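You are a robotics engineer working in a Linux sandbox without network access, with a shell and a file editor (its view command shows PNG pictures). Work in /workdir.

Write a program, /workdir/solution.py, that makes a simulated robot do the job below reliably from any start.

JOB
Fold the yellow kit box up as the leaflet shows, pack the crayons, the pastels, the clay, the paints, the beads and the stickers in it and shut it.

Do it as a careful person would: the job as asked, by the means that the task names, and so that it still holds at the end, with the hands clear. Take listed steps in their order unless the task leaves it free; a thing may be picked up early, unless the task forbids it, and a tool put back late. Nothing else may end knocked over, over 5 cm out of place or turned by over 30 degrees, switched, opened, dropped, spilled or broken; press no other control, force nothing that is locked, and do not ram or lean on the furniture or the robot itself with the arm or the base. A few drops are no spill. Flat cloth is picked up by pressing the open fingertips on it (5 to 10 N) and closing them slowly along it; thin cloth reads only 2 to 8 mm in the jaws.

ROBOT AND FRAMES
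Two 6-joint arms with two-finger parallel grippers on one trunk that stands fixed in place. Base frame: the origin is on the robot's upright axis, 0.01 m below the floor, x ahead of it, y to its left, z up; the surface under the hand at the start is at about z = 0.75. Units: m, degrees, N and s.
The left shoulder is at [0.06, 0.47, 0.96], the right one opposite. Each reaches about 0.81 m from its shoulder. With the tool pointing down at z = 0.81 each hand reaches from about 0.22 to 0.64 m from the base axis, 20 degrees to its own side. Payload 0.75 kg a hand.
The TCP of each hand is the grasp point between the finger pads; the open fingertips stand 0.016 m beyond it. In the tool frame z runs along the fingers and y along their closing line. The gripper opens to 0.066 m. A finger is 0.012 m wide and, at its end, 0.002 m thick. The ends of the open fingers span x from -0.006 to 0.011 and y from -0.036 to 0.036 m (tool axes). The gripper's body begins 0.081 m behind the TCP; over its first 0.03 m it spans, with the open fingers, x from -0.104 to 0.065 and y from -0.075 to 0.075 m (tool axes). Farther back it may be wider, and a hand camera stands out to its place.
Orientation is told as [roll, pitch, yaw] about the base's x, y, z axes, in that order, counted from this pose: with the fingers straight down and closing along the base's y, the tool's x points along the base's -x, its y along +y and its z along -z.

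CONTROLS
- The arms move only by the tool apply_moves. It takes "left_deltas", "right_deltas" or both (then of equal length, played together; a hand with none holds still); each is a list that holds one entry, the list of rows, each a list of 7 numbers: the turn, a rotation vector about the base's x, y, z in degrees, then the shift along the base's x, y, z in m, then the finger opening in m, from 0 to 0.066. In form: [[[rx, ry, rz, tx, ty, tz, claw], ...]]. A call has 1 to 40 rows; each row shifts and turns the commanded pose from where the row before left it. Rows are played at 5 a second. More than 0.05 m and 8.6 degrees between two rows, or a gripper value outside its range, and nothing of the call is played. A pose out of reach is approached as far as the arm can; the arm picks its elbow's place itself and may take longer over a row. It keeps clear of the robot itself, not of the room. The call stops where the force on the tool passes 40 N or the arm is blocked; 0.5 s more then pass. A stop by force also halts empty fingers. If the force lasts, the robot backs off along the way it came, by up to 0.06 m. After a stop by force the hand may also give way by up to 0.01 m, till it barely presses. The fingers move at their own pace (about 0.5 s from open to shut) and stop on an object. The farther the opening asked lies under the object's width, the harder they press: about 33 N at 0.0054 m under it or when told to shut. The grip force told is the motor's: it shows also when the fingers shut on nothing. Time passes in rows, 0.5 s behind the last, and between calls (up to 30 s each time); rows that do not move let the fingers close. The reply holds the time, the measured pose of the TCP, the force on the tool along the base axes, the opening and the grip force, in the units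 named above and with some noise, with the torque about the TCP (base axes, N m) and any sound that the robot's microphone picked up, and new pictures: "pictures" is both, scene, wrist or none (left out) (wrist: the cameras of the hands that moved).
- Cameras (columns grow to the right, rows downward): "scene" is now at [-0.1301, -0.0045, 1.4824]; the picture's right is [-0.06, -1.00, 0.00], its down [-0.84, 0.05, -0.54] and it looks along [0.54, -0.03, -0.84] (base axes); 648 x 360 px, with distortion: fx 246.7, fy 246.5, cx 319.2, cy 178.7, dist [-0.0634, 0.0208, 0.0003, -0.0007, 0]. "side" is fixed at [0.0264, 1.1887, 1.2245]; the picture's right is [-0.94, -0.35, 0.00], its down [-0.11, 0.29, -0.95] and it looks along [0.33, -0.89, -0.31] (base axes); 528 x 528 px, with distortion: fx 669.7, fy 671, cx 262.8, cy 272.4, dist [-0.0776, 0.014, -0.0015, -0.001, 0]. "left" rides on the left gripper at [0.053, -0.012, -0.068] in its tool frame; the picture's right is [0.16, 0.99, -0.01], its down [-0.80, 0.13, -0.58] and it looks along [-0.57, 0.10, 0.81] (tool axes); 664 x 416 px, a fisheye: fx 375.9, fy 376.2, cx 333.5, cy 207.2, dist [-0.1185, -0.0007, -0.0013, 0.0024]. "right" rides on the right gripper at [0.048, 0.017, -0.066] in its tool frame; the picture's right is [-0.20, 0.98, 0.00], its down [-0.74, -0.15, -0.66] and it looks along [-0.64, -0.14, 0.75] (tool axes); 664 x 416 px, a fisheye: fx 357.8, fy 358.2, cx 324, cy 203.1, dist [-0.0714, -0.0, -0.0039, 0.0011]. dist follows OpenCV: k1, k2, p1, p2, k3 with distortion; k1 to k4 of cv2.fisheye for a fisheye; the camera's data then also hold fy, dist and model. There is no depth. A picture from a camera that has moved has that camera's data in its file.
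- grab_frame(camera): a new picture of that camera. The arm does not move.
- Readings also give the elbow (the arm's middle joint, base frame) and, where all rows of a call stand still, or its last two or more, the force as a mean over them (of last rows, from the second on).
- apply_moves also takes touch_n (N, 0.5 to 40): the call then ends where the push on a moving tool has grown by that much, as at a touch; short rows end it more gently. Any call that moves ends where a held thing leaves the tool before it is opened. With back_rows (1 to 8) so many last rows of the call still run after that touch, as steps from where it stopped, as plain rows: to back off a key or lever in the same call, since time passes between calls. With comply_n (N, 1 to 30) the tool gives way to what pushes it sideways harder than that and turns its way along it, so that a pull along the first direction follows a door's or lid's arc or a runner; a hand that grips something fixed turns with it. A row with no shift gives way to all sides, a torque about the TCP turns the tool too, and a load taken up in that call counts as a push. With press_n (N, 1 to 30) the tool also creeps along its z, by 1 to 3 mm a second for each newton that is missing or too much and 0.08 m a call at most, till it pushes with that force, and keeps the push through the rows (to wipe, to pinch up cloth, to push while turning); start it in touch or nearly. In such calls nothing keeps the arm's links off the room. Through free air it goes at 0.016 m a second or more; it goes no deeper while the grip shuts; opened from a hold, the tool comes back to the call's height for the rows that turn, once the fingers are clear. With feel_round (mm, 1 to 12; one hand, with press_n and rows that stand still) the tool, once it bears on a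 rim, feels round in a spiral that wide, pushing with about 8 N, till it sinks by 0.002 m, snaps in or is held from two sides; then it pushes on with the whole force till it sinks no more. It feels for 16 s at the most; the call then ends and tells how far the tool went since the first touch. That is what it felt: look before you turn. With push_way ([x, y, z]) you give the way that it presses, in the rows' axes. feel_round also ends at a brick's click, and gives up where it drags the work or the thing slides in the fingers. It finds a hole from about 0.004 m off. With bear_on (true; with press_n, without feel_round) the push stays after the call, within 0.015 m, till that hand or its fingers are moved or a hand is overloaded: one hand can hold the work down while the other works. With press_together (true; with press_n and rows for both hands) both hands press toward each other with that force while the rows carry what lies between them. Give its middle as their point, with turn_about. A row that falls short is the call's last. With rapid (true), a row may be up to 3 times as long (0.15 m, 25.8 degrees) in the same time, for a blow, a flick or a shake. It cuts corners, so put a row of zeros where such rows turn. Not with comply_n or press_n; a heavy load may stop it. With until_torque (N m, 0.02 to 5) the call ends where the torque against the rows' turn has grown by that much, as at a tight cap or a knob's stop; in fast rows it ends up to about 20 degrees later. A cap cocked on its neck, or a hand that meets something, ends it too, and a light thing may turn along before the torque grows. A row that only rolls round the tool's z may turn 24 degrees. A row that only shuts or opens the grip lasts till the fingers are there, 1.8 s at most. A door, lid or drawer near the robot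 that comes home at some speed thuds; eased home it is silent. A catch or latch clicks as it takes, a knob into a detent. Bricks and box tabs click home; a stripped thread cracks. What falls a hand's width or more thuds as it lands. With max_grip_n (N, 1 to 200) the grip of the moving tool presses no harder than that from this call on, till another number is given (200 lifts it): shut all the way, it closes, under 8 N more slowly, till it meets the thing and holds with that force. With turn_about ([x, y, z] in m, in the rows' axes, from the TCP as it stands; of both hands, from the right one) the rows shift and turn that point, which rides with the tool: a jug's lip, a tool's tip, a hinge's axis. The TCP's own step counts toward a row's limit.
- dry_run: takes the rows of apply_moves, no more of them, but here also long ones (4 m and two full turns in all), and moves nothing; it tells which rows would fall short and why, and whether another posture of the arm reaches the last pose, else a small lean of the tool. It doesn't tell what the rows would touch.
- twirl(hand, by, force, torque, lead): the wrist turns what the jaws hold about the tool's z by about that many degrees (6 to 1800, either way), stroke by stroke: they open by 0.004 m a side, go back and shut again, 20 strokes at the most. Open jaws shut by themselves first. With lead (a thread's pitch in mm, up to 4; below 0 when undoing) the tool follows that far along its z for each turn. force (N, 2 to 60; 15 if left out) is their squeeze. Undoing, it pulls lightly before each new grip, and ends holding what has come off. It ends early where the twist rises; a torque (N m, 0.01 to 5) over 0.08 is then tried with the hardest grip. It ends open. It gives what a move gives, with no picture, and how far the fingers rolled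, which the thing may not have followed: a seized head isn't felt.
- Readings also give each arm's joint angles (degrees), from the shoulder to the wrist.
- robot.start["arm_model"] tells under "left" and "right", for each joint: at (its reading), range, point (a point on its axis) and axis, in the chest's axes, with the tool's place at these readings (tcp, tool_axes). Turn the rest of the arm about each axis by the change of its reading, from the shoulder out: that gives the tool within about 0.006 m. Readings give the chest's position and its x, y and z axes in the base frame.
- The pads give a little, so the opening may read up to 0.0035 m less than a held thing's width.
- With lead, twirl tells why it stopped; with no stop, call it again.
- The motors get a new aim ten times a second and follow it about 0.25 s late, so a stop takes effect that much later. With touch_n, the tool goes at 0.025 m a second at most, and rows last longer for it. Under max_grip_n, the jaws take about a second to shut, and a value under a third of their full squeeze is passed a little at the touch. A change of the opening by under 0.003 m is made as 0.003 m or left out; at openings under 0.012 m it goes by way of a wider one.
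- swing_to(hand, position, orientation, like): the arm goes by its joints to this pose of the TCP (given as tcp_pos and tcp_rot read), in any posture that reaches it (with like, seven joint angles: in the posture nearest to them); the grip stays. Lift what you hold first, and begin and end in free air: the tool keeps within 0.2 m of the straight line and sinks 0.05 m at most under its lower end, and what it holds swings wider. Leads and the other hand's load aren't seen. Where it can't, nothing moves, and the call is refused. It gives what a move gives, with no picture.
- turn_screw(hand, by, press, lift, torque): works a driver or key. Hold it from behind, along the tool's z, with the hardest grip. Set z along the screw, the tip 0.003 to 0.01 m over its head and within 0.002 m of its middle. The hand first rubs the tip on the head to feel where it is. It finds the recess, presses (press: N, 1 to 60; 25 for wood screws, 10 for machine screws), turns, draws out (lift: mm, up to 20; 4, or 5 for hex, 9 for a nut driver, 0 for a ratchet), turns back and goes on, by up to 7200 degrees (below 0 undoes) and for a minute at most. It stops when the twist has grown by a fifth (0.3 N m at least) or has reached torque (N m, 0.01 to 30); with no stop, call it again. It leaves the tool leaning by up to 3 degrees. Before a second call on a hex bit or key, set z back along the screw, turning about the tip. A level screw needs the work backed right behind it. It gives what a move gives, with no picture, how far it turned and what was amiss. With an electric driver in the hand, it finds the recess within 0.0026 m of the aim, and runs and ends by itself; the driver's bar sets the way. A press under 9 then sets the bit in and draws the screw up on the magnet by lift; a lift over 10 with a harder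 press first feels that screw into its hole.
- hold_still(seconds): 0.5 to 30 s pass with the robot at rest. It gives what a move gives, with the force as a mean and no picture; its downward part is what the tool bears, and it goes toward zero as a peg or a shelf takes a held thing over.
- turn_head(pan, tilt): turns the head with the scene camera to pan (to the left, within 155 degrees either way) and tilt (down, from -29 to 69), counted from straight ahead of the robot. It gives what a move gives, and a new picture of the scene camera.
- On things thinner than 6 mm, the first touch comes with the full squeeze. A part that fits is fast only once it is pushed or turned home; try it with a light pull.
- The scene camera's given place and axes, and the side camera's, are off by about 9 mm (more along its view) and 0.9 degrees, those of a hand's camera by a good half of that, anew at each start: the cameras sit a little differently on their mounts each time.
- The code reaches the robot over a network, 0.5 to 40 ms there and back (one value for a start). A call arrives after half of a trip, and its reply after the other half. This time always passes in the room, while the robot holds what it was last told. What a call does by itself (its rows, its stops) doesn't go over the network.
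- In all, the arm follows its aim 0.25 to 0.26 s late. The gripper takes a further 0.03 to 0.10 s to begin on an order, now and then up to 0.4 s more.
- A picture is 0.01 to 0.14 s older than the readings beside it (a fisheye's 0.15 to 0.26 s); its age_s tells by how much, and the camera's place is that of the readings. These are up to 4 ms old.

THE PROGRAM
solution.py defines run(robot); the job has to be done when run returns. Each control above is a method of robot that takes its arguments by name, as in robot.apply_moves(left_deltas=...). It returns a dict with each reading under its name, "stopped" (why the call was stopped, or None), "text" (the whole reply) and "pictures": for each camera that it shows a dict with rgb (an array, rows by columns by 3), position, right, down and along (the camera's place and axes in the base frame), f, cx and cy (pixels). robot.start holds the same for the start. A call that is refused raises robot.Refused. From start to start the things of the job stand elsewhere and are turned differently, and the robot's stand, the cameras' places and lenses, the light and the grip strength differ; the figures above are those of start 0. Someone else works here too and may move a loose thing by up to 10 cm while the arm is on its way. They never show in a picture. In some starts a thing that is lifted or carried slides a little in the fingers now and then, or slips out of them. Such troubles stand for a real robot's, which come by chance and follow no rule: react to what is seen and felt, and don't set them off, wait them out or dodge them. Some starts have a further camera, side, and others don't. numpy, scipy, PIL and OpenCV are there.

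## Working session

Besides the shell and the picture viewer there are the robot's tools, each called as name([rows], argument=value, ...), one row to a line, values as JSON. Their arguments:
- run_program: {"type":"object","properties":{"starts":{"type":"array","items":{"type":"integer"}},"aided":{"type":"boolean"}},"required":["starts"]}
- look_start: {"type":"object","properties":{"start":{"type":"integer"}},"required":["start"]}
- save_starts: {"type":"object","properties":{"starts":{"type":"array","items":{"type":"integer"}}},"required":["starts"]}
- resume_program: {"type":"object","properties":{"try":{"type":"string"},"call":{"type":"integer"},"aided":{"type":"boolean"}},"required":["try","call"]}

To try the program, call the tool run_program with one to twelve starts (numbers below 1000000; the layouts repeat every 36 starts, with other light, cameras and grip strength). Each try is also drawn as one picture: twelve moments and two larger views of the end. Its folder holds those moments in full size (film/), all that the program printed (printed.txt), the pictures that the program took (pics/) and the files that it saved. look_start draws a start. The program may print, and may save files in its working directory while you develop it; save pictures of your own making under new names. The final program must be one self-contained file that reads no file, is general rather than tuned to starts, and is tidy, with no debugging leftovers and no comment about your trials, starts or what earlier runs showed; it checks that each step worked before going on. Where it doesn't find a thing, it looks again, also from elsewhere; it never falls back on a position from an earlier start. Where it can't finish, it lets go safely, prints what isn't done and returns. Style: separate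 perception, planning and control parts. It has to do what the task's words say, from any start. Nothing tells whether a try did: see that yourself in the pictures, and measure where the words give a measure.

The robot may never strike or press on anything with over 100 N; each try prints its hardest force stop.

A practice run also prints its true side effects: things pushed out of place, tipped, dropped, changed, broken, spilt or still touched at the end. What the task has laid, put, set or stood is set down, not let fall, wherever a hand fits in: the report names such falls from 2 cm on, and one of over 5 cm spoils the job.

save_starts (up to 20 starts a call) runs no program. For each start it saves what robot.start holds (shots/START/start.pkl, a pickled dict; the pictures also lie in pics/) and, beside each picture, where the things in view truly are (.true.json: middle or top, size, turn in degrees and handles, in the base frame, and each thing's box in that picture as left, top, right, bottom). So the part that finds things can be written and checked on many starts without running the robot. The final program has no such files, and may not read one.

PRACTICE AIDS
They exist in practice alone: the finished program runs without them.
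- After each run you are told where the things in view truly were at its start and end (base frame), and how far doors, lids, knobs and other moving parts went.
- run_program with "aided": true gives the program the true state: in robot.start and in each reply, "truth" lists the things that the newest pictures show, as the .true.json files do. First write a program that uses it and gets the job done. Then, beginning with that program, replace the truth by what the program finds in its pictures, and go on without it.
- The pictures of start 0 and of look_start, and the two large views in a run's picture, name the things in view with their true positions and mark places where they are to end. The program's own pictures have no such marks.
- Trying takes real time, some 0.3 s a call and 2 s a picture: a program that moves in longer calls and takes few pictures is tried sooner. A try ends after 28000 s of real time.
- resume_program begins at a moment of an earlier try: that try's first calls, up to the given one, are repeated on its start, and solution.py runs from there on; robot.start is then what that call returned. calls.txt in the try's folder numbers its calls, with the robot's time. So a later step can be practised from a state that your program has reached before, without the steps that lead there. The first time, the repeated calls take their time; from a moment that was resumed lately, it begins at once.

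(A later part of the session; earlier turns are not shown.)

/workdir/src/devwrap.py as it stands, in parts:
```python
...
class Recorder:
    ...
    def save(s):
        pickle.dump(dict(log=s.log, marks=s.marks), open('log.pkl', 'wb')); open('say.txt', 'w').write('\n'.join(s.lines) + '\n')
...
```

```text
truly, at the start (base frame, m): yellow kit box middle [0.473, 0.088, 0.748], turned -170.0 degrees; crayons middle [0.378, 0.382, 0.755], turned -69.0 degrees; yellow kit box inside top [0.473, 0.087, 0.75], turned -170.0 degrees; pastels middle [0.466, -0.408, 0.756], turned 69.0 degrees; clay middle [0.535, 0.455, 0.757], turned 29.0 degrees; paints middle [0.654, 0.44, 0.756], turned -143.0 degrees; beads middle [0.416, -0.33, 0.757], turned 87.0 degrees; stickers middle [0.355, -0.273, 0.754], turned -157.0 degrees; yellow kit box right back ear middle [0.373, -0.047, 0.748], turned to 0.0 degrees (shut 90.0, open 0.0); yellow kit box right lid wing middle [0.403, -0.159, 0.748], turned to 0.0 degrees (shut 90.0, open 0.0); yellow kit box right front ear middle [0.333, 0.183, 0.748], turned to -0.0 degrees (shut 90.0, open 0.0); yellow kit box right side middle [0.353, 0.067, 0.748], turned to 0.0 degrees (shut 90.0, open 0.0); yellow kit box back wall middle [0.493, -0.027, 0.748], turned to -0.0 degrees (shut 90.0, open 0.0); yellow kit box lid middle [0.512, -0.137, 0.748], turned to 0.0 degrees (shut 90.0, open 0.0); yellow kit box front wall middle [0.453, 0.203, 0.748], turned to -0.0 degrees (shut 90.0, open 0.0); yellow kit box wall top middle [0.448, 0.231, 0.748], turned to -0.0 degrees (shut 90.0, open 0.0)
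truly, at the end (base frame, m): yellow kit box middle [0.382, 0.06, 0.748], turned -172.0 degrees; crayons middle [0.428, 0.091, 0.758], turned 98.0 degrees; yellow kit box inside top [0.383, 0.058, 0.75], turned -172.0 degrees; pastels middle [0.336, 0.009, 0.759], turned -82.0 degrees; clay middle [0.371, 0.091, 0.76], turned -81.0 degrees; paints middle [0.324, 0.084, 0.759], turned -82.0 degrees; beads middle [0.444, 0.013, 0.76], turned 98.0 degrees; stickers middle [0.393, 0.003, 0.757], turned -83.0 degrees; yellow kit box wall top middle [0.37, 0.147, 0.798], turned to 86.8 degrees (shut 90.0, open 0.0); yellow kit box left front ear middle [0.437, 0.157, 0.773], turned to 89.6 degrees (shut 90.0, open 0.0); yellow kit box front wall middle [0.369, 0.151, 0.773], turned to 89.4 degrees (shut 90.0, open 0.0); yellow kit box inner wall middle [0.37, 0.143, 0.774], turned to 92.4 degrees (shut 90.0, open 0.0); yellow kit box lid flap middle [0.371, 0.139, 0.773], turned to 86.2 degrees (shut 90.0, open 0.0); yellow kit box right front ear middle [0.303, 0.137, 0.773], turned to 89.6 degrees (shut 90.0, open 0.0); yellow kit box left side middle [0.478, 0.074, 0.773], turned to 89.5 degrees (shut 90.0, open 0.0); yellow kit box left lid wing middle [0.47, 0.068, 0.777], turned to 101.1 degrees (shut 90.0, open 0.0)
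truly, parts that move: yellow kit box right back ear turns from 90 (shut) to 0 (open) degrees: 0 at the start, -26.6 to 158 on the way, 89.9 at the end; yellow kit box right lid wing turns from 90 (shut) to 0 (open) degrees: 0 at the start, 0 to 167.2 on the way, 97.4 at the end; yellow kit box right front ear turns from 90 (shut) to 0 (open) degrees: -0 at the start, -26.7 to 140 on the way, 89.6 at the end; yellow kit box right side turns from 90 (shut) to 0 (open) degrees: 0 at the start, 0 to 145.8 on the way, 89.5 at the end; yellow kit box back wall turns from 90 (shut) to 0 (open) degrees: -0 at the start, -0.5 to 90.5 on the way, 87.9 at the end; yellow kit box lid turns from 90 (shut) to 0 (open) degrees: 0 at the start, -1.9 to 93.6 on the way, 93.6 at the end; yellow kit box front wall turns from 90 (shut) to 0 (open) degrees: -0 at the start, -0 to 90.7 on the way, 89.4 at the end; yellow kit box wall top turns from 90 (shut) to 0 (open) degrees: -0 at the start, -0 to 101.3 on the way, 86.8 at the end

start 1039: the program ran to its end; ended at 1670 s after 744 calls; force stops 2, the hardest at 40 N; side effects: none; picture: runs/093_start1039/film.png
truly, at the start (base frame, m): yellow kit box middle [0.428, 0.065, 0.751], turned 174.0 degrees; crayons middle [0.372, 0.35, 0.758], turned 63.0 degrees; yellow kit box inside top [0.427, 0.063, 0.752], turned 174.0 degrees; pastels middle [0.612, 0.346, 0.758], turned 122.0 degrees; clay middle [0.422, -0.427, 0.759], turned -94.0 degrees; paints middle [0.48, 0.443, 0.759], turned 109.0 degrees; beads middle [0.52, -0.445, 0.76], turned -150.0 degrees; stickers middle [0.369, -0.345, 0.758], turned 164.0 degrees; yellow kit box right front ear middle [0.319, 0.194, 0.751], turned to -0.0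 degrees (shut 90.0, open 0.0); yellow kit box right side middle [0.307, 0.078, 0.751], turned to 0.0 degrees (shut 90.0, open 0.0); yellow kit box front wall middle [0.44, 0.181, 0.751], turned to -0.0 degrees (shut 90.0, open 0.0); yellow kit box wall top middle [0.443, 0.209, 0.751], turned to -0.0 degrees (shut 90.0, open 0.0); yellow kit box inner wall middle [0.446, 0.237, 0.751], turned to 0.0 degrees (shut 90.0, open 0.0); yellow kit box right lid wing middle [0.292, -0.154, 0.751], turned to 0.0 degrees (shut 90.0, open 0.0); yellow kit box right back ear middle [0.295, -0.038, 0.751], turned to 0.0 degrees (shut 90.0, open 0.0); yellow kit box lid middle [0.404, -0.162, 0.751], turned to 0.0 degrees (shut 90.0, open 0.0)
truly, at the end (base frame, m): yellow kit box middle [0.358, 0.03, 0.751], turned -166.0 degrees; crayons middle [0.399, 0.07, 0.761], turned -75.0 degrees; yellow kit box inside top [0.359, 0.028, 0.752], turned -166.0 degrees; pastels middle [0.314, -0.017, 0.761], turned 103.0 degrees; clay middle [0.346, 0.058, 0.762], turned 104.0 degrees; paints middle [0.294, 0.055, 0.762], turned 104.0 degrees; beads middle [0.424, -0.009, 0.763], turned -77.0 degrees; stickers middle [0.372, -0.021, 0.761], turned -76.0 degrees; yellow kit box left front ear middle [0.402, 0.132, 0.776], turned to 89.6 degrees (shut 90.0, open 0.0); yellow kit box wall top middle [0.337, 0.116, 0.801], turned to 83.1 degrees (shut 90.0, open 0.0); kit box leaflet middle [0.71, -0.145, 0.882], turned -106.0 degrees; yellow kit box front wall middle [0.336, 0.119, 0.776], turned to 89.5 degrees (shut 90.0, open 0.0); yellow kit box inner wall middle [0.337, 0.112, 0.777], turned to 96.1 degrees (shut 90.0, open 0.0); yellow kit box lid flap middle [0.339, 0.108, 0.776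], turned to 86.1 degrees (shut 90.0, open 0.0); yellow kit box left side middle [0.452, 0.053, 0.776], turned to 89.4 degrees (shut 90.0, open 0.0); yellow kit box left lid wing middle [0.445, 0.047, 0.779], turned to 101.2 degrees (shut 90.0, open 0.0)
truly, parts that move: yellow kit box right front ear turns from 90 (shut) to 0 (open) degrees: -0 at the start, -44.2 to 140.1 on the way, 89.6 at the end; yellow kit box right side turns from 90 (shut) to 0 (open) degrees: 0 at the start, 0 to 150.7 on the way, 89 at the end; yellow kit box front wall turns from 90 (shut) to 0 (open) degrees: -0 at the start, -0 to 90.6 on the way, 89.5 at the end; yellow kit box wall top turns from 90 (shut) to 0 (open) degrees: -0 at the start, -0 to 100.9 on the way, 83.1 at the end; yellow kit box inner wall turns from 90 (shut) to 0 (open) degrees: 0 at the start, -0.3 to 99.8 on the way, 96.1 at the end; yellow kit box right lid wing turns from 90 (shut) to 0 (open) degrees: 0 at the start, 0 to 172 on the way, 101.7 at the end; yellow kit box right back ear turns from 90 (shut) to 0 (open) degrees: 0 at the start, -44.2 to 155.7 on the way, 89.6 at the end; yellow kit box lid turns from 90 (shut) to 0 (open) degrees: 0 at the start, -2.1 to 93.6 on the way, 93.6 at the end

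start 1040: the program ran to its end; ended at 1638 s after 713 calls; force stops 0; side effects: none; picture: runs/093_start1040/film.png
truly, at the start (base frame, m): yellow kit box middle [0.478, 0.03, 0.732], turned 177.0 degrees; crayons middle [0.35, 0.398, 0.74], turned 39.0 degrees; yellow kit box inside top [0.478, 0.028, 0.734], turned 177.0 degrees; pastels middle [0.494, -0.466, 0.74], turned 153.0 degrees; clay middle [0.713, 0.405, 0.741], turned 106.0 degrees; paints middle [0.497, -0.379, 0.74], turned -147.0 degrees; beads middle [0.528, 0.394, 0.741], turned -86.0 degrees; stickers middle [0.371, -0.44, 0.739], turned 82.0 degrees; yellow kit box right lid wing middle [0.353, -0.195, 0.732], turned to 0.0 degrees (shut 90.0, open 0.0); yellow kit box right back ear middle [0.35, -0.079, 0.732], turned to 0.0 degrees (shut 90.0, open 0.0); yellow kit box lid middle [0.464, -0.198, 0.732], turned to 0.0 degrees (shut 90.0, open 0.0); yellow kit box back wall middle [0.471, -0.087, 0.732], turned to -0.0 degrees (shut 90.0, open 0.0); yellow kit box lid flap middle [0.458, -0.305, 0.732], turned to 0.0 degrees (shut 90.0, open 0.0); yellow kit box right front ear middle [0.363, 0.154, 0.732], turned to -0.0 degrees (shut 90.0, open 0.0); yellow kit box right side middle [0.356, 0.037, 0.732], turned to 0.0 degrees (shut 90.0, open 0.0); yellow kit box left lid wing middle [0.576, -0.208, 0.732], turned to 0.0 degrees (shut 90.0, open 0.0)
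truly, at the end (base frame, m): yellow kit box middle [0.374, 0.038, 0.732], turned -169.0 degrees; crayons middle [0.415, 0.078, 0.743], turned 102.0 degrees; yellow kit box inside top [0.375, 0.036, 0.734], turned -169.0 degrees; pastels middle [0.331, -0.013, 0.743], turned -79.0 degrees; clay middle [0.364, 0.072, 0.744], turned -76.0 degrees; paints middle [0.315, 0.063, 0.743], turned 102.0 degrees; beads middle [0.44, -0.004, 0.744], turned 102.0 degrees; stickers middle [0.385, -0.012, 0.742], turned -79.0 degrees; yellow kit box left front ear middle [0.423, 0.138, 0.758], turned to 89.6 degrees (shut 90.0, open 0.0); yellow kit box wall top middle [0.357, 0.125, 0.783], turned to 81.7 degrees (shut 90.0, open 0.0); yellow kit box front wall middle [0.356, 0.128, 0.758], turned to 89.5 degrees (shut 90.0, open 0.0); yellow kit box inner wall middle [0.358, 0.121, 0.759], turned to 97.4 degrees (shut 90.0, open 0.0); yellow kit box lid flap middle [0.359, 0.117, 0.76], turned to 86.6 degrees (shut 90.0, open 0.0); yellow kit box right front ear middle [0.291, 0.111, 0.758], turned to 89.6 degrees (shut 90.0, open 0.0); yellow kit box left side middle [0.469, 0.057, 0.758], turned to 89.4 degrees (shut 90.0, open 0.0); yellow kit box left lid wing middle [0.462, 0.052, 0.762], turned to 100.1 degrees (shut 90.0, open 0.0)
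truly, parts that move: yellow kit box right lid wing turns from 90 (shut) to 0 (open) degrees: 0 at the start, 0 to 172 on the way, 101.2 at the end; yellow kit box right back ear turns from 90 (shut) to 0 (open) degrees: 0 at the start, -22.6 to 150.7 on the way, 89.4 at the end; yellow kit box lid turns from 90 (shut) to 0 (open) degrees: 0 at the start, 0 to 93.2 on the way, 93.2 at the end; yellow kit box back wall turns from 90 (shut) to 0 (open) degrees: -0 at the start, -0.4 to 90.5 on the way, 87.6 at the end; yellow kit box lid flap turns from 90 (shut) to 0 (open) degrees: 0 at the start, 0 to 102.4 on the way, 86.6 at the end; yellow kit box right front ear turns from 90 (shut) to 0 (open) degrees: -0 at the start, -22.6 to 141.3 on the way, 89.6 at the end; yellow kit box right side turns from 90 (shut) to 0 (open) degrees: 0 at the start, 0 to 144.3 on the way, 89.4 at the end; yellow kit box left lid wing turns from 90 (shut) to 0 (open) degrees: 0 at the start, 0 to 170.6 on the way, 100.1 at the end

start 1041: the program ran to its end; ended at 1539 s after 675 calls; force stops 1, the hardest at 40 N; side effects: none; picture: runs/093_start1041/film.png
truly, at the start (base frame, m): yellow kit box middle [0.425, 0.105, 0.734], turned -168.0 degrees; crayons middle [0.626, -0.291, 0.742], turned 29.0 degrees; yellow kit box inside top [0.425, 0.103, 0.735], turned -168.0 degrees; pastels middle [0.542, 0.412, 0.741], turned 121.0 degrees; clay middle [0.422, 0.35, 0.743], turned -2.0 degrees; paints middle [0.32, -0.247, 0.742], turned 39.0 degrees; beads middle [0.521, -0.44, 0.743], turned -11.0 degrees; stickers middle [0.24, 0.451, 0.74], turned 21.0 degrees; yellow kit box right lid wing middle [0.362, -0.145, 0.734], turned to 0.0 degrees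 (shut 90.0, open 0.0); yellow kit box lid middle [0.471, -0.119, 0.734], turned to 0.0 degrees (shut 90.0, open 0.0); yellow kit box right back ear middle [0.329, -0.034, 0.734], turned to 0.0 degrees (shut 90.0, open 0.0); yellow kit box lid flap middle [0.493, -0.224, 0.734], turned to 0.0 degrees (shut 90.0, open 0.0); yellow kit box back wall middle [0.448, -0.01, 0.734], turned to -0.0 degrees (shut 90.0, open 0.0); yellow kit box front wall middle [0.401, 0.219, 0.734], turned to -0.0 degrees (shut 90.0, open 0.0); yellow kit box wall top middle [0.396, 0.247, 0.734], turned to -0.0 degrees (shut 90.0, open 0.0); yellow kit box inner wall middle [0.39, 0.274, 0.734], turned to 0.0 degrees (shut 90.0, open 0.0)
truly, at the end (base frame, m): yellow kit box middle [0.346, -0.018, 0.734], turned -154.0 degrees; crayons middle [0.38, 0.026, 0.745], turned 116.0 degrees; yellow kit box inside top [0.347, -0.019, 0.735], turned -154.0 degrees; pastels middle [0.318, -0.075, 0.744], turned 117.0 degrees; clay middle [0.326, 0.01, 0.746], turned -63.0 degrees; paints middle [0.283, -0.013, 0.745], turned -63.0 degrees; beads middle [0.418, -0.044, 0.746], turned 115.0 degrees; stickers middle [0.371, -0.062, 0.743], turned 115.0 degrees; yellow kit box back wall middle [0.387, -0.101, 0.759], turned to 88.0 degrees (shut 90.0, open 0.0); yellow kit box right back ear middle [0.324, -0.128, 0.759], turned to 89.5 degrees (shut 90.0, open 0.0); yellow kit box left front ear middle [0.368, 0.091, 0.759], turned to 89.6 degrees (shut 90.0, open 0.0); yellow kit box left back ear middle [0.447, -0.067, 0.759], turned to 90.1 degrees (shut 90.0, open 0.0)
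truly, parts that move: yellow kit box right lid wing turns from 90 (shut) to 0 (open) degrees: 0 at the start, 0 to 172 on the way, 101.4 at the end; yellow kit box lid turns from 90 (shut) to 0 (open) degrees: 0 at the start, -1.3 to 94.2 on the way, 94.2 at the end; yellow kit box right back ear turns from 90 (shut) to 0 (open) degrees: 0 at the start, -32.5 to 156.7 on the way, 89.5 at the end; yellow kit box lid flap turns from 90 (shut) to 0 (open) degrees: 0 at the start, 0 to 103.2 on the way, 85.7 at the end; yellow kit box back wall turns from 90 (shut) to 0 (open) degrees: -0 at the start, -0.2 to 90.5 on the way, 88 at the end; yellow kit box front wall turns from 90 (shut) to 0 (open) degrees: -0 at the start, -0 to 92.2 on the way, 89.5 at the end; yellow kit box wall top turns from 90 (shut) to 0 (open) degrees: -0 at the start, -0 to 96.3 on the way, 81.6 at the end; yellow kit box inner wall turns from 90 (shut) to 0 (open) degrees: 0 at the start, 0 to 110.2 on the way, 97.5 at the end

start 1042: the program ran to its end; ended at 1647 s after 689 calls; force stops 0; side effects: none; picture: runs/093_start1042/film.png
truly, at the start (base frame, m): yellow kit box middle [0.432, -0.041, 0.732], turned -172.0 degrees; crayons middle [0.546, 0.324, 0.739], turned 9.0 degrees; yellow kit box inside top [0.432, -0.043, 0.733], turned -172.0 degrees; pastels middle [0.459, -0.485, 0.741], turned -139.0 degrees; clay middle [0.311, -0.361, 0.741], turned 98.0 degrees; paints middle [0.365, 0.345, 0.74], turned -8.0 degrees; beads middle [0.316, -0.513, 0.74], turned 120.0 degrees; stickers middle [0.648, 0.284, 0.739], turned -147.0 degrees; yellow kit box right back ear middle [0.328, -0.174, 0.732], turned to 0.0 degrees (shut 90.0, open 0.0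); yellow kit box back wall middle [0.449, -0.157, 0.732], turned to -0.0 degrees (shut 90.0, open 0.0); yellow kit box right lid wing middle [0.355, -0.286, 0.732], turned to 0.0 degrees (shut 90.0, open 0.0); yellow kit box lid middle [0.465, -0.267, 0.732], turned to 0.0 degrees (shut 90.0, open 0.0); yellow kit box right side middle [0.312, -0.059, 0.732], turned to 0.0 degrees (shut 90.0, open 0.0); yellow kit box left back ear middle [0.569, -0.139, 0.732], turned to 0.0 degrees (shut 90.0, open 0.0); yellow kit box right front ear middle [0.295, 0.057, 0.732], turned to -0.0 degrees (shut 90.0, open 0.0); yellow kit box left lid wing middle [0.576, -0.254, 0.732], turned to 0.0 degrees (shut 90.0, open 0.0)
truly, at the end (base frame, m): yellow kit box middle [0.366, 0.047, 0.732], turned 172.0 degrees; crayons middle [0.416, 0.068, 0.742], turned 83.0 degrees; yellow kit box inside top [0.365, 0.045, 0.733], turned 172.0 degrees; pastels middle [0.305, 0.007, 0.744], turned -99.0 degrees; clay middle [0.366, 0.072, 0.744], turned -98.0 degrees; paints middle [0.315, 0.09, 0.743], turned -98.0 degrees; beads middle [0.411, -0.019, 0.743], turned -97.0 degrees; stickers middle [0.362, -0.004, 0.742], turned 81.0 degrees; yellow kit box wall top middle [0.378, 0.135, 0.783], turned to 81.2 degrees (shut 90.0, open 0.0); yellow kit box left front ear middle [0.445, 0.125, 0.757], turned to 89.6 degrees (shut 90.0, open 0.0); yellow kit box front wall middle [0.379, 0.138, 0.757], turned to 89.5 degrees (shut 90.0, open 0.0); yellow kit box inner wall middle [0.378, 0.131, 0.758], turned to 97.9 degrees (shut 90.0, open 0.0); yellow kit box lid flap middle [0.377, 0.126, 0.758], turned to 86.2 degrees (shut 90.0, open 0.0); yellow kit box right front ear middle [0.312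, 0.144, 0.757], turned to 89.6 degrees (shut 90.0, open 0.0)
truly, parts that move: yellow kit box right back ear turns from 90 (shut) to 0 (open) degrees: 0 at the start, -27.8 to 158.2 on the way, 89.5 at the end; yellow kit box back wall turns from 90 (shut) to 0 (open) degrees: -0 at the start, -0.7 to 90.5 on the way, 87.6 at the end; yellow kit box right lid wing turns from 90 (shut) to 0 (open) degrees: 0 at the start, 0 to 172 on the way, 101.3 at the end; yellow kit box lid turns from 90 (shut) to 0 (open) degrees: 0 at the start, 0 to 93.6 on the way, 93.6 at the end; yellow kit box right side turns from 90 (shut) to 0 (open) degrees: 0 at the start, 0 to 146.2 on the way, 88.9 at the end; yellow kit box left back ear turns from 90 (shut) to 0 (open) degrees: 0 at the start, -13.2 to 148 on the way, 89.6 at the end; yellow kit box right front ear turns from 90 (shut) to 0 (open) degrees: -0 at the start, -27.9 to 143.5 on the way, 89.6 at the end; yellow kit box left lid wing turns from 90 (shut) to 0 (open) degrees: 0 at the start, 0 to 172 on the way, 100.9 at the end

start 1043: the program ran to its end; ended at 1770 s after 765 calls; force stops 0; side effects: none; picture: runs/093_start1043/film.png
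truly, at the start (base frame, m): yellow kit box middle [0.468, 0.047, 0.738], turned -175.0 degrees; crayons middle [0.38, 0.32, 0.746], turned 152.0 degrees; yellow kit box inside top [0.468, 0.045, 0.74], turned -175.0 degrees; pastels middle [0.608, -0.472, 0.747], turned -134.0 degrees; clay middle [0.695, 0.432, 0.747], turned 60.0 degrees; paints middle [0.653, 0.275, 0.746], turned 170.0 degrees; beads middle [0.317, -0.298, 0.747], turned 27.0 degrees; stickers middle [0.444, -0.42, 0.745], turned -94.0 degrees; yellow kit box right lid wing middle [0.377, -0.194, 0.738], turned to 0.0 degrees (shut 90.0, open 0.0); yellow kit box right back ear middle [0.357, -0.08, 0.738], turned to 0.0 degrees (shut 90.0, open 0.0); yellow kit box lid middle [0.488, -0.181, 0.738], turned to 0.0 degrees (shut 90.0, open 0.0); yellow kit box lid flap middle [0.497, -0.287, 0.738], turned to 0.0 degrees (shut 90.0, open 0.0); yellow kit box back wall middle [0.478, -0.07, 0.738], turned to -0.0 degrees (shut 90.0, open 0.0); yellow kit box right side middle [0.347, 0.036, 0.738], turned to 0.0 degrees (shut 90.0, open 0.0); yellow kit box left lid wing middle [0.599, -0.174, 0.738], turned to 0.0 degrees (shut 90.0, open 0.0); yellow kit box left back ear middle [0.599, -0.058, 0.738], turned to 0.0 degrees (shut 90.0, open 0.0)
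truly, at the end (base frame, m): yellow kit box middle [0.401, -0.036, 0.738], turned -169.0 degrees; crayons middle [0.441, 0.003, 0.749], turned -77.0 degrees; yellow kit box inside top [0.401, -0.038, 0.74], turned -169.0 degrees; pastels middle [0.354, -0.092, 0.75], turned 103.0 degrees; clay middle [0.384, -0.007, 0.75], turned -78.0 degrees; paints middle [0.337, -0.009, 0.749], turned -76.0 degrees; beads middle [0.463, -0.08, 0.75], turned 101.0 degrees; stickers middle [0.409, -0.089, 0.748], turned -80.0 degrees; yellow kit box back wall middle [0.419, -0.127, 0.763], turned to 87.7 degrees (shut 90.0, open 0.0); yellow kit box right back ear middle [0.351, -0.136, 0.763], turned to 89.6 degrees (shut 90.0, open 0.0); yellow kit box left back ear middle [0.485, -0.11, 0.763], turned to 89.6 degrees (shut 90.0, open 0.0); yellow kit box wall top middle [0.384, 0.051, 0.789], turned to 81.2 degrees (shut 90.0, open 0.0); yellow kit box left front ear middle [0.45, 0.063, 0.763], turned to 89.6 degrees (shut 90.0, open 0.0); yellow kit box lid middle [0.402, -0.043, 0.785], turned to 94.5 degrees (shut 90.0, open 0.0); yellow kit box front wall middle [0.383, 0.054, 0.763], turned to 89.5 degrees (shut 90.0, open 0.0)
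truly, parts that move: yellow kit box right lid wing turns from 90 (shut) to 0 (open) degrees: 0 at the start, 0 to 172 on the way, 101.3 at the end; yellow kit box right back ear turns from 90 (shut) to 0 (open) degrees: 0 at the start, -27 to 163.3 on the way, 89.6 at the end; yellow kit box lid turns from 90 (shut) to 0 (open) degrees: 0 at the start, -2 to 94.5 on the way, 94.5 at the end; yellow kit box lid flap turns from 90 (shut) to 0 (open) degrees: 0 at the start, 0 to 111.9 on the way, 85.3 at the end; yellow kit box back wall turns from 90 (shut) to 0 (open) degrees: -0 at the start, -0.6 to 90.5 on the way, 87.7 at the end; yellow kit box right side turns from 90 (shut) to 0 (open) degrees: 0 at the start, 0 to 146 on the way, 89.6 at the end; yellow kit box left lid wing turns from 90 (shut) to 0 (open) degrees: 0 at the start, 0 to 172 on the way, 101 at the end; yellow kit box left back ear turns from 90 (shut) to 0 (open) degrees: 0 at the start, -27.9 to 151.9 on the way, 89.6 at the end
```

```bash
cd /workdir
for s in 1032 1033 1034 1035 1036 1037 1038 1039 1040 1041 1042 1043; do echo "== $s"; cat runs/093_start$s/printed.txt; done; ls runs/093_start1035 runs/093_start1035/film; ls runs/093_start1035/pics | wc -l
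```

```text
== 1032
== 1033
== 1034
Not done: folding it, packing it, shutting it (the front wall does not stay folded).
== 1035
== 1036
== 1037
== 1038
== 1039
== 1040
== 1041
== 1042
== 1043
runs/093_start1035:
calls.txt
film
film.png
pics
printed.txt
solution.py

runs/093_start1035/film:
00_0s.png
01_50s.png
02_152s.png
03_270s.png
04_462s.png
05_624s.png
06_790s.png
07_917s.png
08_1105s.png
09_1297s.png
10_1480s.png
11_1544s.png
226
```

View /workdir/runs/093_start1035/film.png

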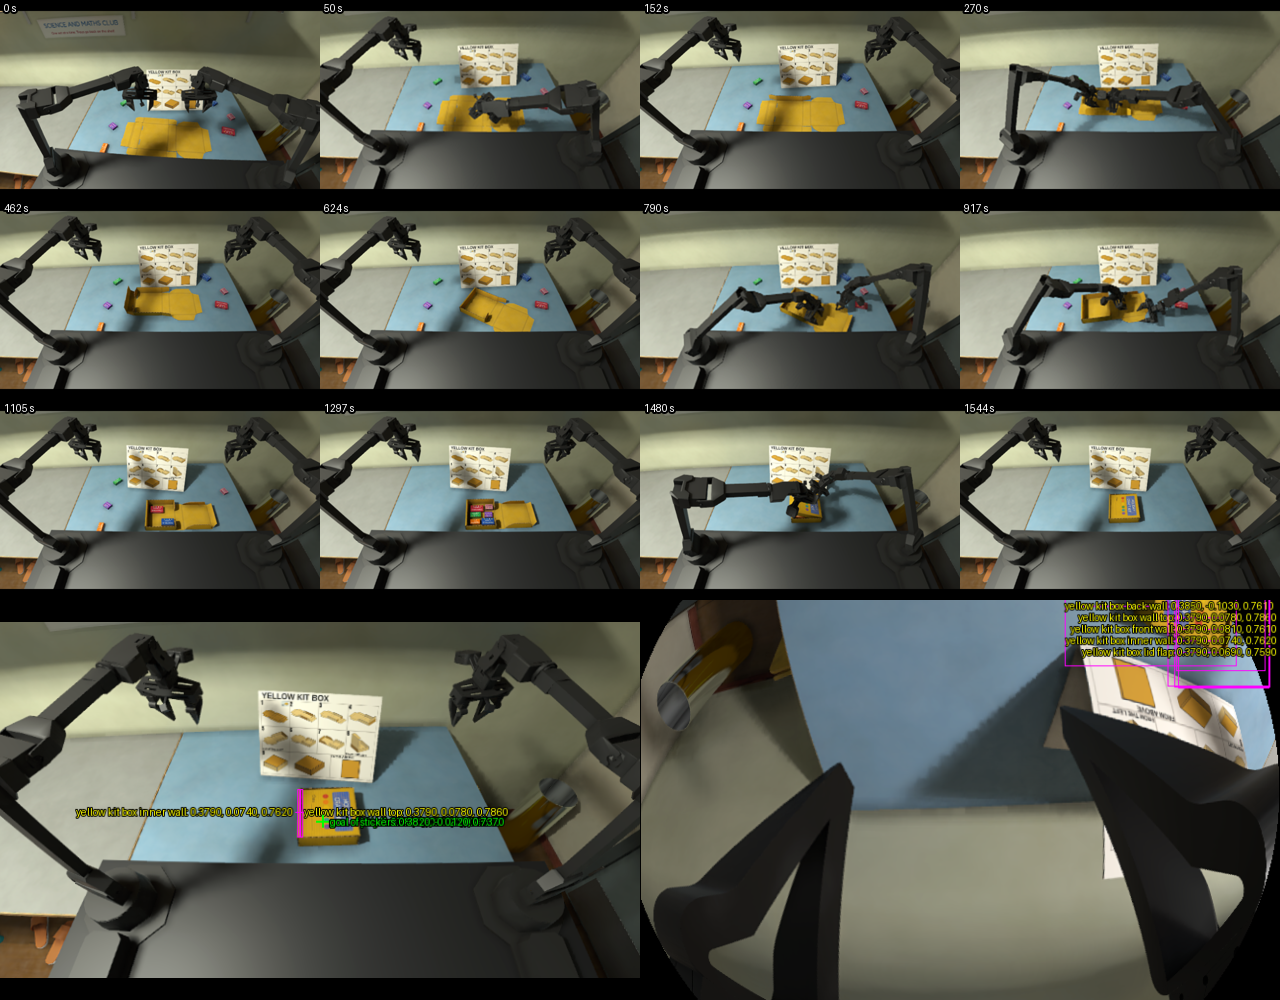

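View /workdir/runs/093_start1034/film.png

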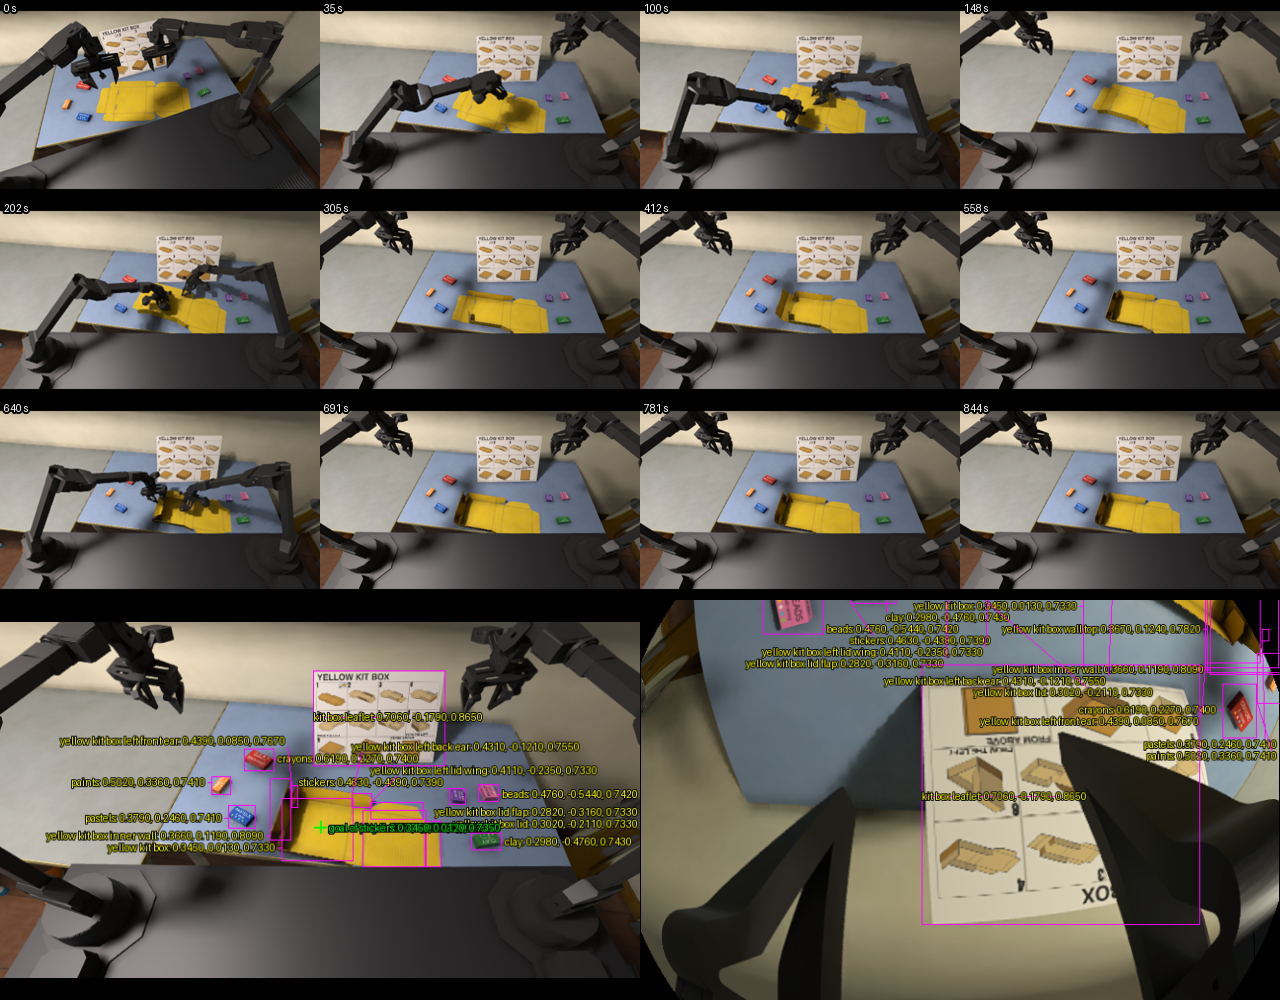

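```bash
cd /workdir && python3 -c "
from PIL import Image
im=Image.open('runs/093_start1035/film/09_1297s.png'); print(im.size)
w,h=im.size
im.crop((int(w*.42),int(h*.45),int(w*.70),int(h*.72))).resize((1100,600),Image.LANCZOS).save('z1035.png')
"; sed -n 170,341p runs/093_start1034/calls.txt | cut -c1-170; ls runs/093_start1034/pics | tr '\n' ' '
```

```text
(640, 400)
170 387.7 s apply_moves
171 388.6 s apply_moves
172 391.6 s apply_moves
173 396.7 s apply_moves
174 401.6 s apply_moves
175 404.8 s apply_moves
176 407.4 s apply_moves
177 412.4 s apply_moves
178 413.4 s turn_head
179 421.5 s apply_moves
180 421.5 s grab_frame
181 421.5 s grab_frame
182 431.6 s apply_moves
183 432.6 s apply_moves
184 434.5 s apply_moves
185 435.4 s apply_moves
186 436.9 s apply_moves
187 437.9 s apply_moves
188 439.2 s apply_moves
189 442.2 s apply_moves
190 447.0 s apply_moves
191 453.5 s hold_still
192 455.3 s apply_moves
193 457.8 s apply_moves
194 464.3 s hold_still
195 466.5 s apply_moves
196 467.4 s apply_moves
197 468.6 s apply_moves
198 473.7 s apply_moves
199 474.7 s turn_head
200 482.7 s apply_moves
201 482.7 s grab_frame
202 482.7 s grab_frame
203 492.2 s apply_moves
204 493.8 s apply_moves
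205 494.7 s apply_moves
206 496.2 s apply_moves
207 497.2 s apply_moves
208 498.5 s apply_moves
209 500.4 s apply_moves
210 503.4 s apply_moves
211 506.3 s apply_moves
212 509.7 s apply_moves
213 512.2 s apply_moves
214 516.5 s apply_moves
215 517.5 s turn_head
216 525.7 s apply_moves
217 525.7 s grab_frame
218 525.8 s grab_frame
219 530.8 s apply_moves
220 532.3 s apply_moves
221 533.3 s apply_moves
222 534.2 s apply_moves
223 535.5 s apply_moves
224 536.5 s apply_moves
225 537.8 s apply_moves
226 539.4 s apply_moves
227 542.4 s apply_moves
228 545.0 s apply_moves
229 548.6 s apply_moves
230 551.1 s apply_moves
231 557.2 s apply_moves
232 558.2 s turn_head
233 565.9 s apply_moves
234 565.9 s grab_frame
235 566.0 s grab_frame
236 575.5 s apply_moves
237 580.8 s apply_moves
238 582.4 s apply_moves
239 583.3 s apply_moves
240 584.6 s apply_moves
241 585.5 s apply_moves
242 586.9 s apply_moves
243 588.4 s apply_moves
244 591.6 s apply_moves
245 594.6 s apply_moves
246 598.2 s apply_moves
247 600.8 s apply_moves
248 605.2 s apply_moves
249 606.2 s turn_head
250 614.4 s apply_moves
251 614.4 s grab_frame
252 614.4 s grab_frame
253 624.0 s apply_moves
254 625.0 s apply_moves
255 626.5 s apply_moves
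256 627.4 s apply_moves
257 628.4 s apply_moves
258 629.7 s apply_moves
259 630.6 s apply_moves
260 632.0 s apply_moves
261 633.5 s apply_moves
262 637.0 s apply_moves
263 639.7 s apply_moves
264 643.7 s apply_moves
265 646.2 s apply_moves
266 650.6 s apply_moves
267 651.7 s turn_head
268 659.9 s apply_moves
269 659.9 s grab_frame
270 659.9 s grab_frame
271 674.5 s apply_moves
272 675.5 s apply_moves
273 677.2 s apply_moves
274 678.1 s apply_moves
275 679.0 s apply_moves
276 680.6 s apply_moves
277 683.3 s apply_moves
278 685.1 s apply_moves
279 686.0 s apply_moves
280 690.5 s apply_moves
281 691.5 s turn_head
282 699.0 s apply_moves
283 699.1 s grab_frame
284 699.1 s grab_frame
285 707.0 s apply_moves
286 708.5 s apply_moves
287 709.5 s apply_moves
288 710.4 s apply_moves
289 711.7 s apply_moves
290 712.7 s apply_moves
291 714.0 s apply_moves
292 715.5 s apply_moves
293 719.0 s apply_moves
294 721.5 s apply_moves
295 725.1 s apply_moves
296 727.6 s apply_moves
297 733.9 s apply_moves
298 734.9 s turn_head
299 743.0 s apply_moves
300 743.0 s grab_frame
301 743.0 s grab_frame
302 750.9 s apply_moves
303 752.4 s apply_moves
304 753.4 s apply_moves
305 754.3 s apply_moves
306 755.2 s apply_moves
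307 756.1 s apply_moves
308 757.5 s apply_moves
309 758.4 s apply_moves
310 759.8 s apply_moves
311 761.3 s apply_moves
312 764.7 s apply_moves
313 767.5 s apply_moves
314 771.0 s apply_moves
315 773.6 s apply_moves
316 779.8 s apply_moves
317 780.8 s turn_head
318 789.4 s apply_moves
319 789.5 s grab_frame
320 789.5 s grab_frame
321 798.0 s apply_moves
322 799.5 s apply_moves
323 800.5 s apply_moves
324 801.4 s apply_moves
325 802.3 s apply_moves
326 803.7 s apply_moves
327 804.6 s apply_moves
328 806.0 s apply_moves
329 807.5 s apply_moves
330 810.9 s apply_moves
331 813.7 s apply_moves
332 817.3 s apply_moves
333 819.8 s apply_moves
334 823.1 s apply_moves
335 824.1 s turn_head
336 832.7 s apply_moves
337 832.7 s grab_frame
338 832.7 s grab_frame
339 835.7 s apply_moves
340 838.2 s apply_moves
341 844.2 s apply_moves
000_left.json 000_left.png 000_right.json 000_right.png 000_scene.json 000_scene.png 000_side.json 000_side.png 001_left.json 001_left.png 002_right.json 002_right.png 004_scene.json 004_scene.png 006_scene.json 006_scene.png 009_left.json 009_left.png 011_left.json 011_left.png 014_left.json 014_left.png 016_left.json 016_left.png 019_left.json 019_left.png 022_left.json 022_left.png 025_left.json 025_left.png 028_right.json 028_right.png 030_right.json 030_right.png 033_right.json 033_right.png 036_right.json 036_right.png 039_right.json 039_right.png 041_right.json 041_right.png 044_right.json 044_right.png 084_scene.json 084_scene.png 087_left.json 087_left.png 088_right.json 088_right.png 124_scene.json 124_scene.png 126_left.json 126_left.png 127_right.json 127_right.png 143_scene.json 143_scene.png 145_left.json 145_left.png 146_right.json 146_right.png 158_scene.json 158_scene.png 160_left.json 160_left.png 161_right.json 161_right.png 181_scene.json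 181_scene.png 183_left.json 183_left.png 184_right.json 184_right.png 211_scene.json 211_scene.png 213_left.json 213_left.png 214_right.json 214_right.png 234_scene.json 234_scene.png 236_left.json 236_left.png 237_right.json 237_right.png 251_scene.json 251_scene.png 253_left.json 253_left.png 254_right.json 254_right.png 269_scene.json 269_scene.png 271_left.json 271_left.png 272_right.json 272_right.png 287_scene.json 287_scene.png 289_left.json 289_left.png 290_right.json 290_right.png 306_scene.json 306_scene.png 308_left.json 308_left.png 309_right.json 309_right.png 321_scene.json 321_scene.png 323_left.json 323_left.png 324_right.json 324_right.png 339_scene.json 339_scene.png 341_left.json 341_left.png 342_right.json 342_right.png 359_scene.json 359_scene.png 361_left.json 361_left.png 362_right.json 362_right.png 378_scene.json 378_scene.png 380_left.json 380_left.png 381_right.json 381_right.png 
```

View /workdir/z1035.png

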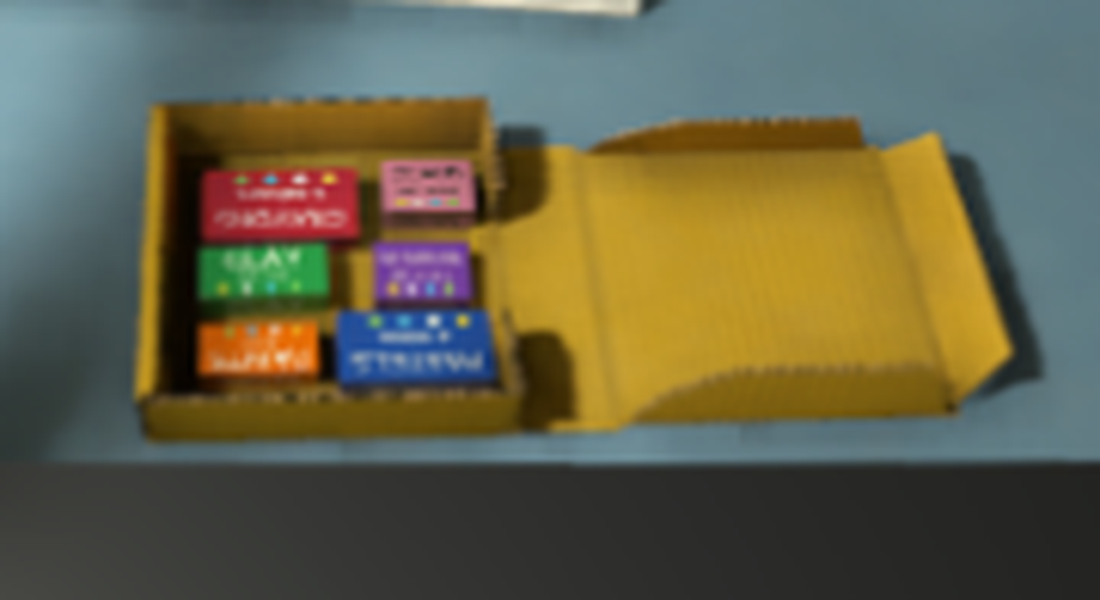

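```bash
cd /workdir; wc -l src/*
```

```text
   116 src/10_geometry.py
   109 src/20_arm.py
    81 src/30_box.py
   217 src/40_vision.py
   215 src/45_estimate.py
   101 src/46_locate.py
   145 src/47_things.py
   208 src/50_plan.py
   485 src/55_strokes.py
   306 src/57_steps.py
   207 src/60_control.py
   142 src/65_watch.py
   409 src/70_job.py
    38 src/base0.py
   112 src/devwrap.py
    30 src/e1.py
    25 src/e10.py
    19 src/e11.py
    10 src/e12.py
    22 src/e13.py
    15 src/e14.py
     3 src/e15.py
    12 src/e16.py
    11 src/e17.py
     7 src/e18.py
    15 src/e19.py
    41 src/e2.py
    12 src/e20.py
    10 src/e21.py
     5 src/e22.py
    18 src/e3.py
    22 src/e4.py
    21 src/e5.py
    14 src/e6.py
    12 src/e7.py
    17 src/e8.py
    27 src/e9.py
    27 src/kin0.py
  3286 total
```

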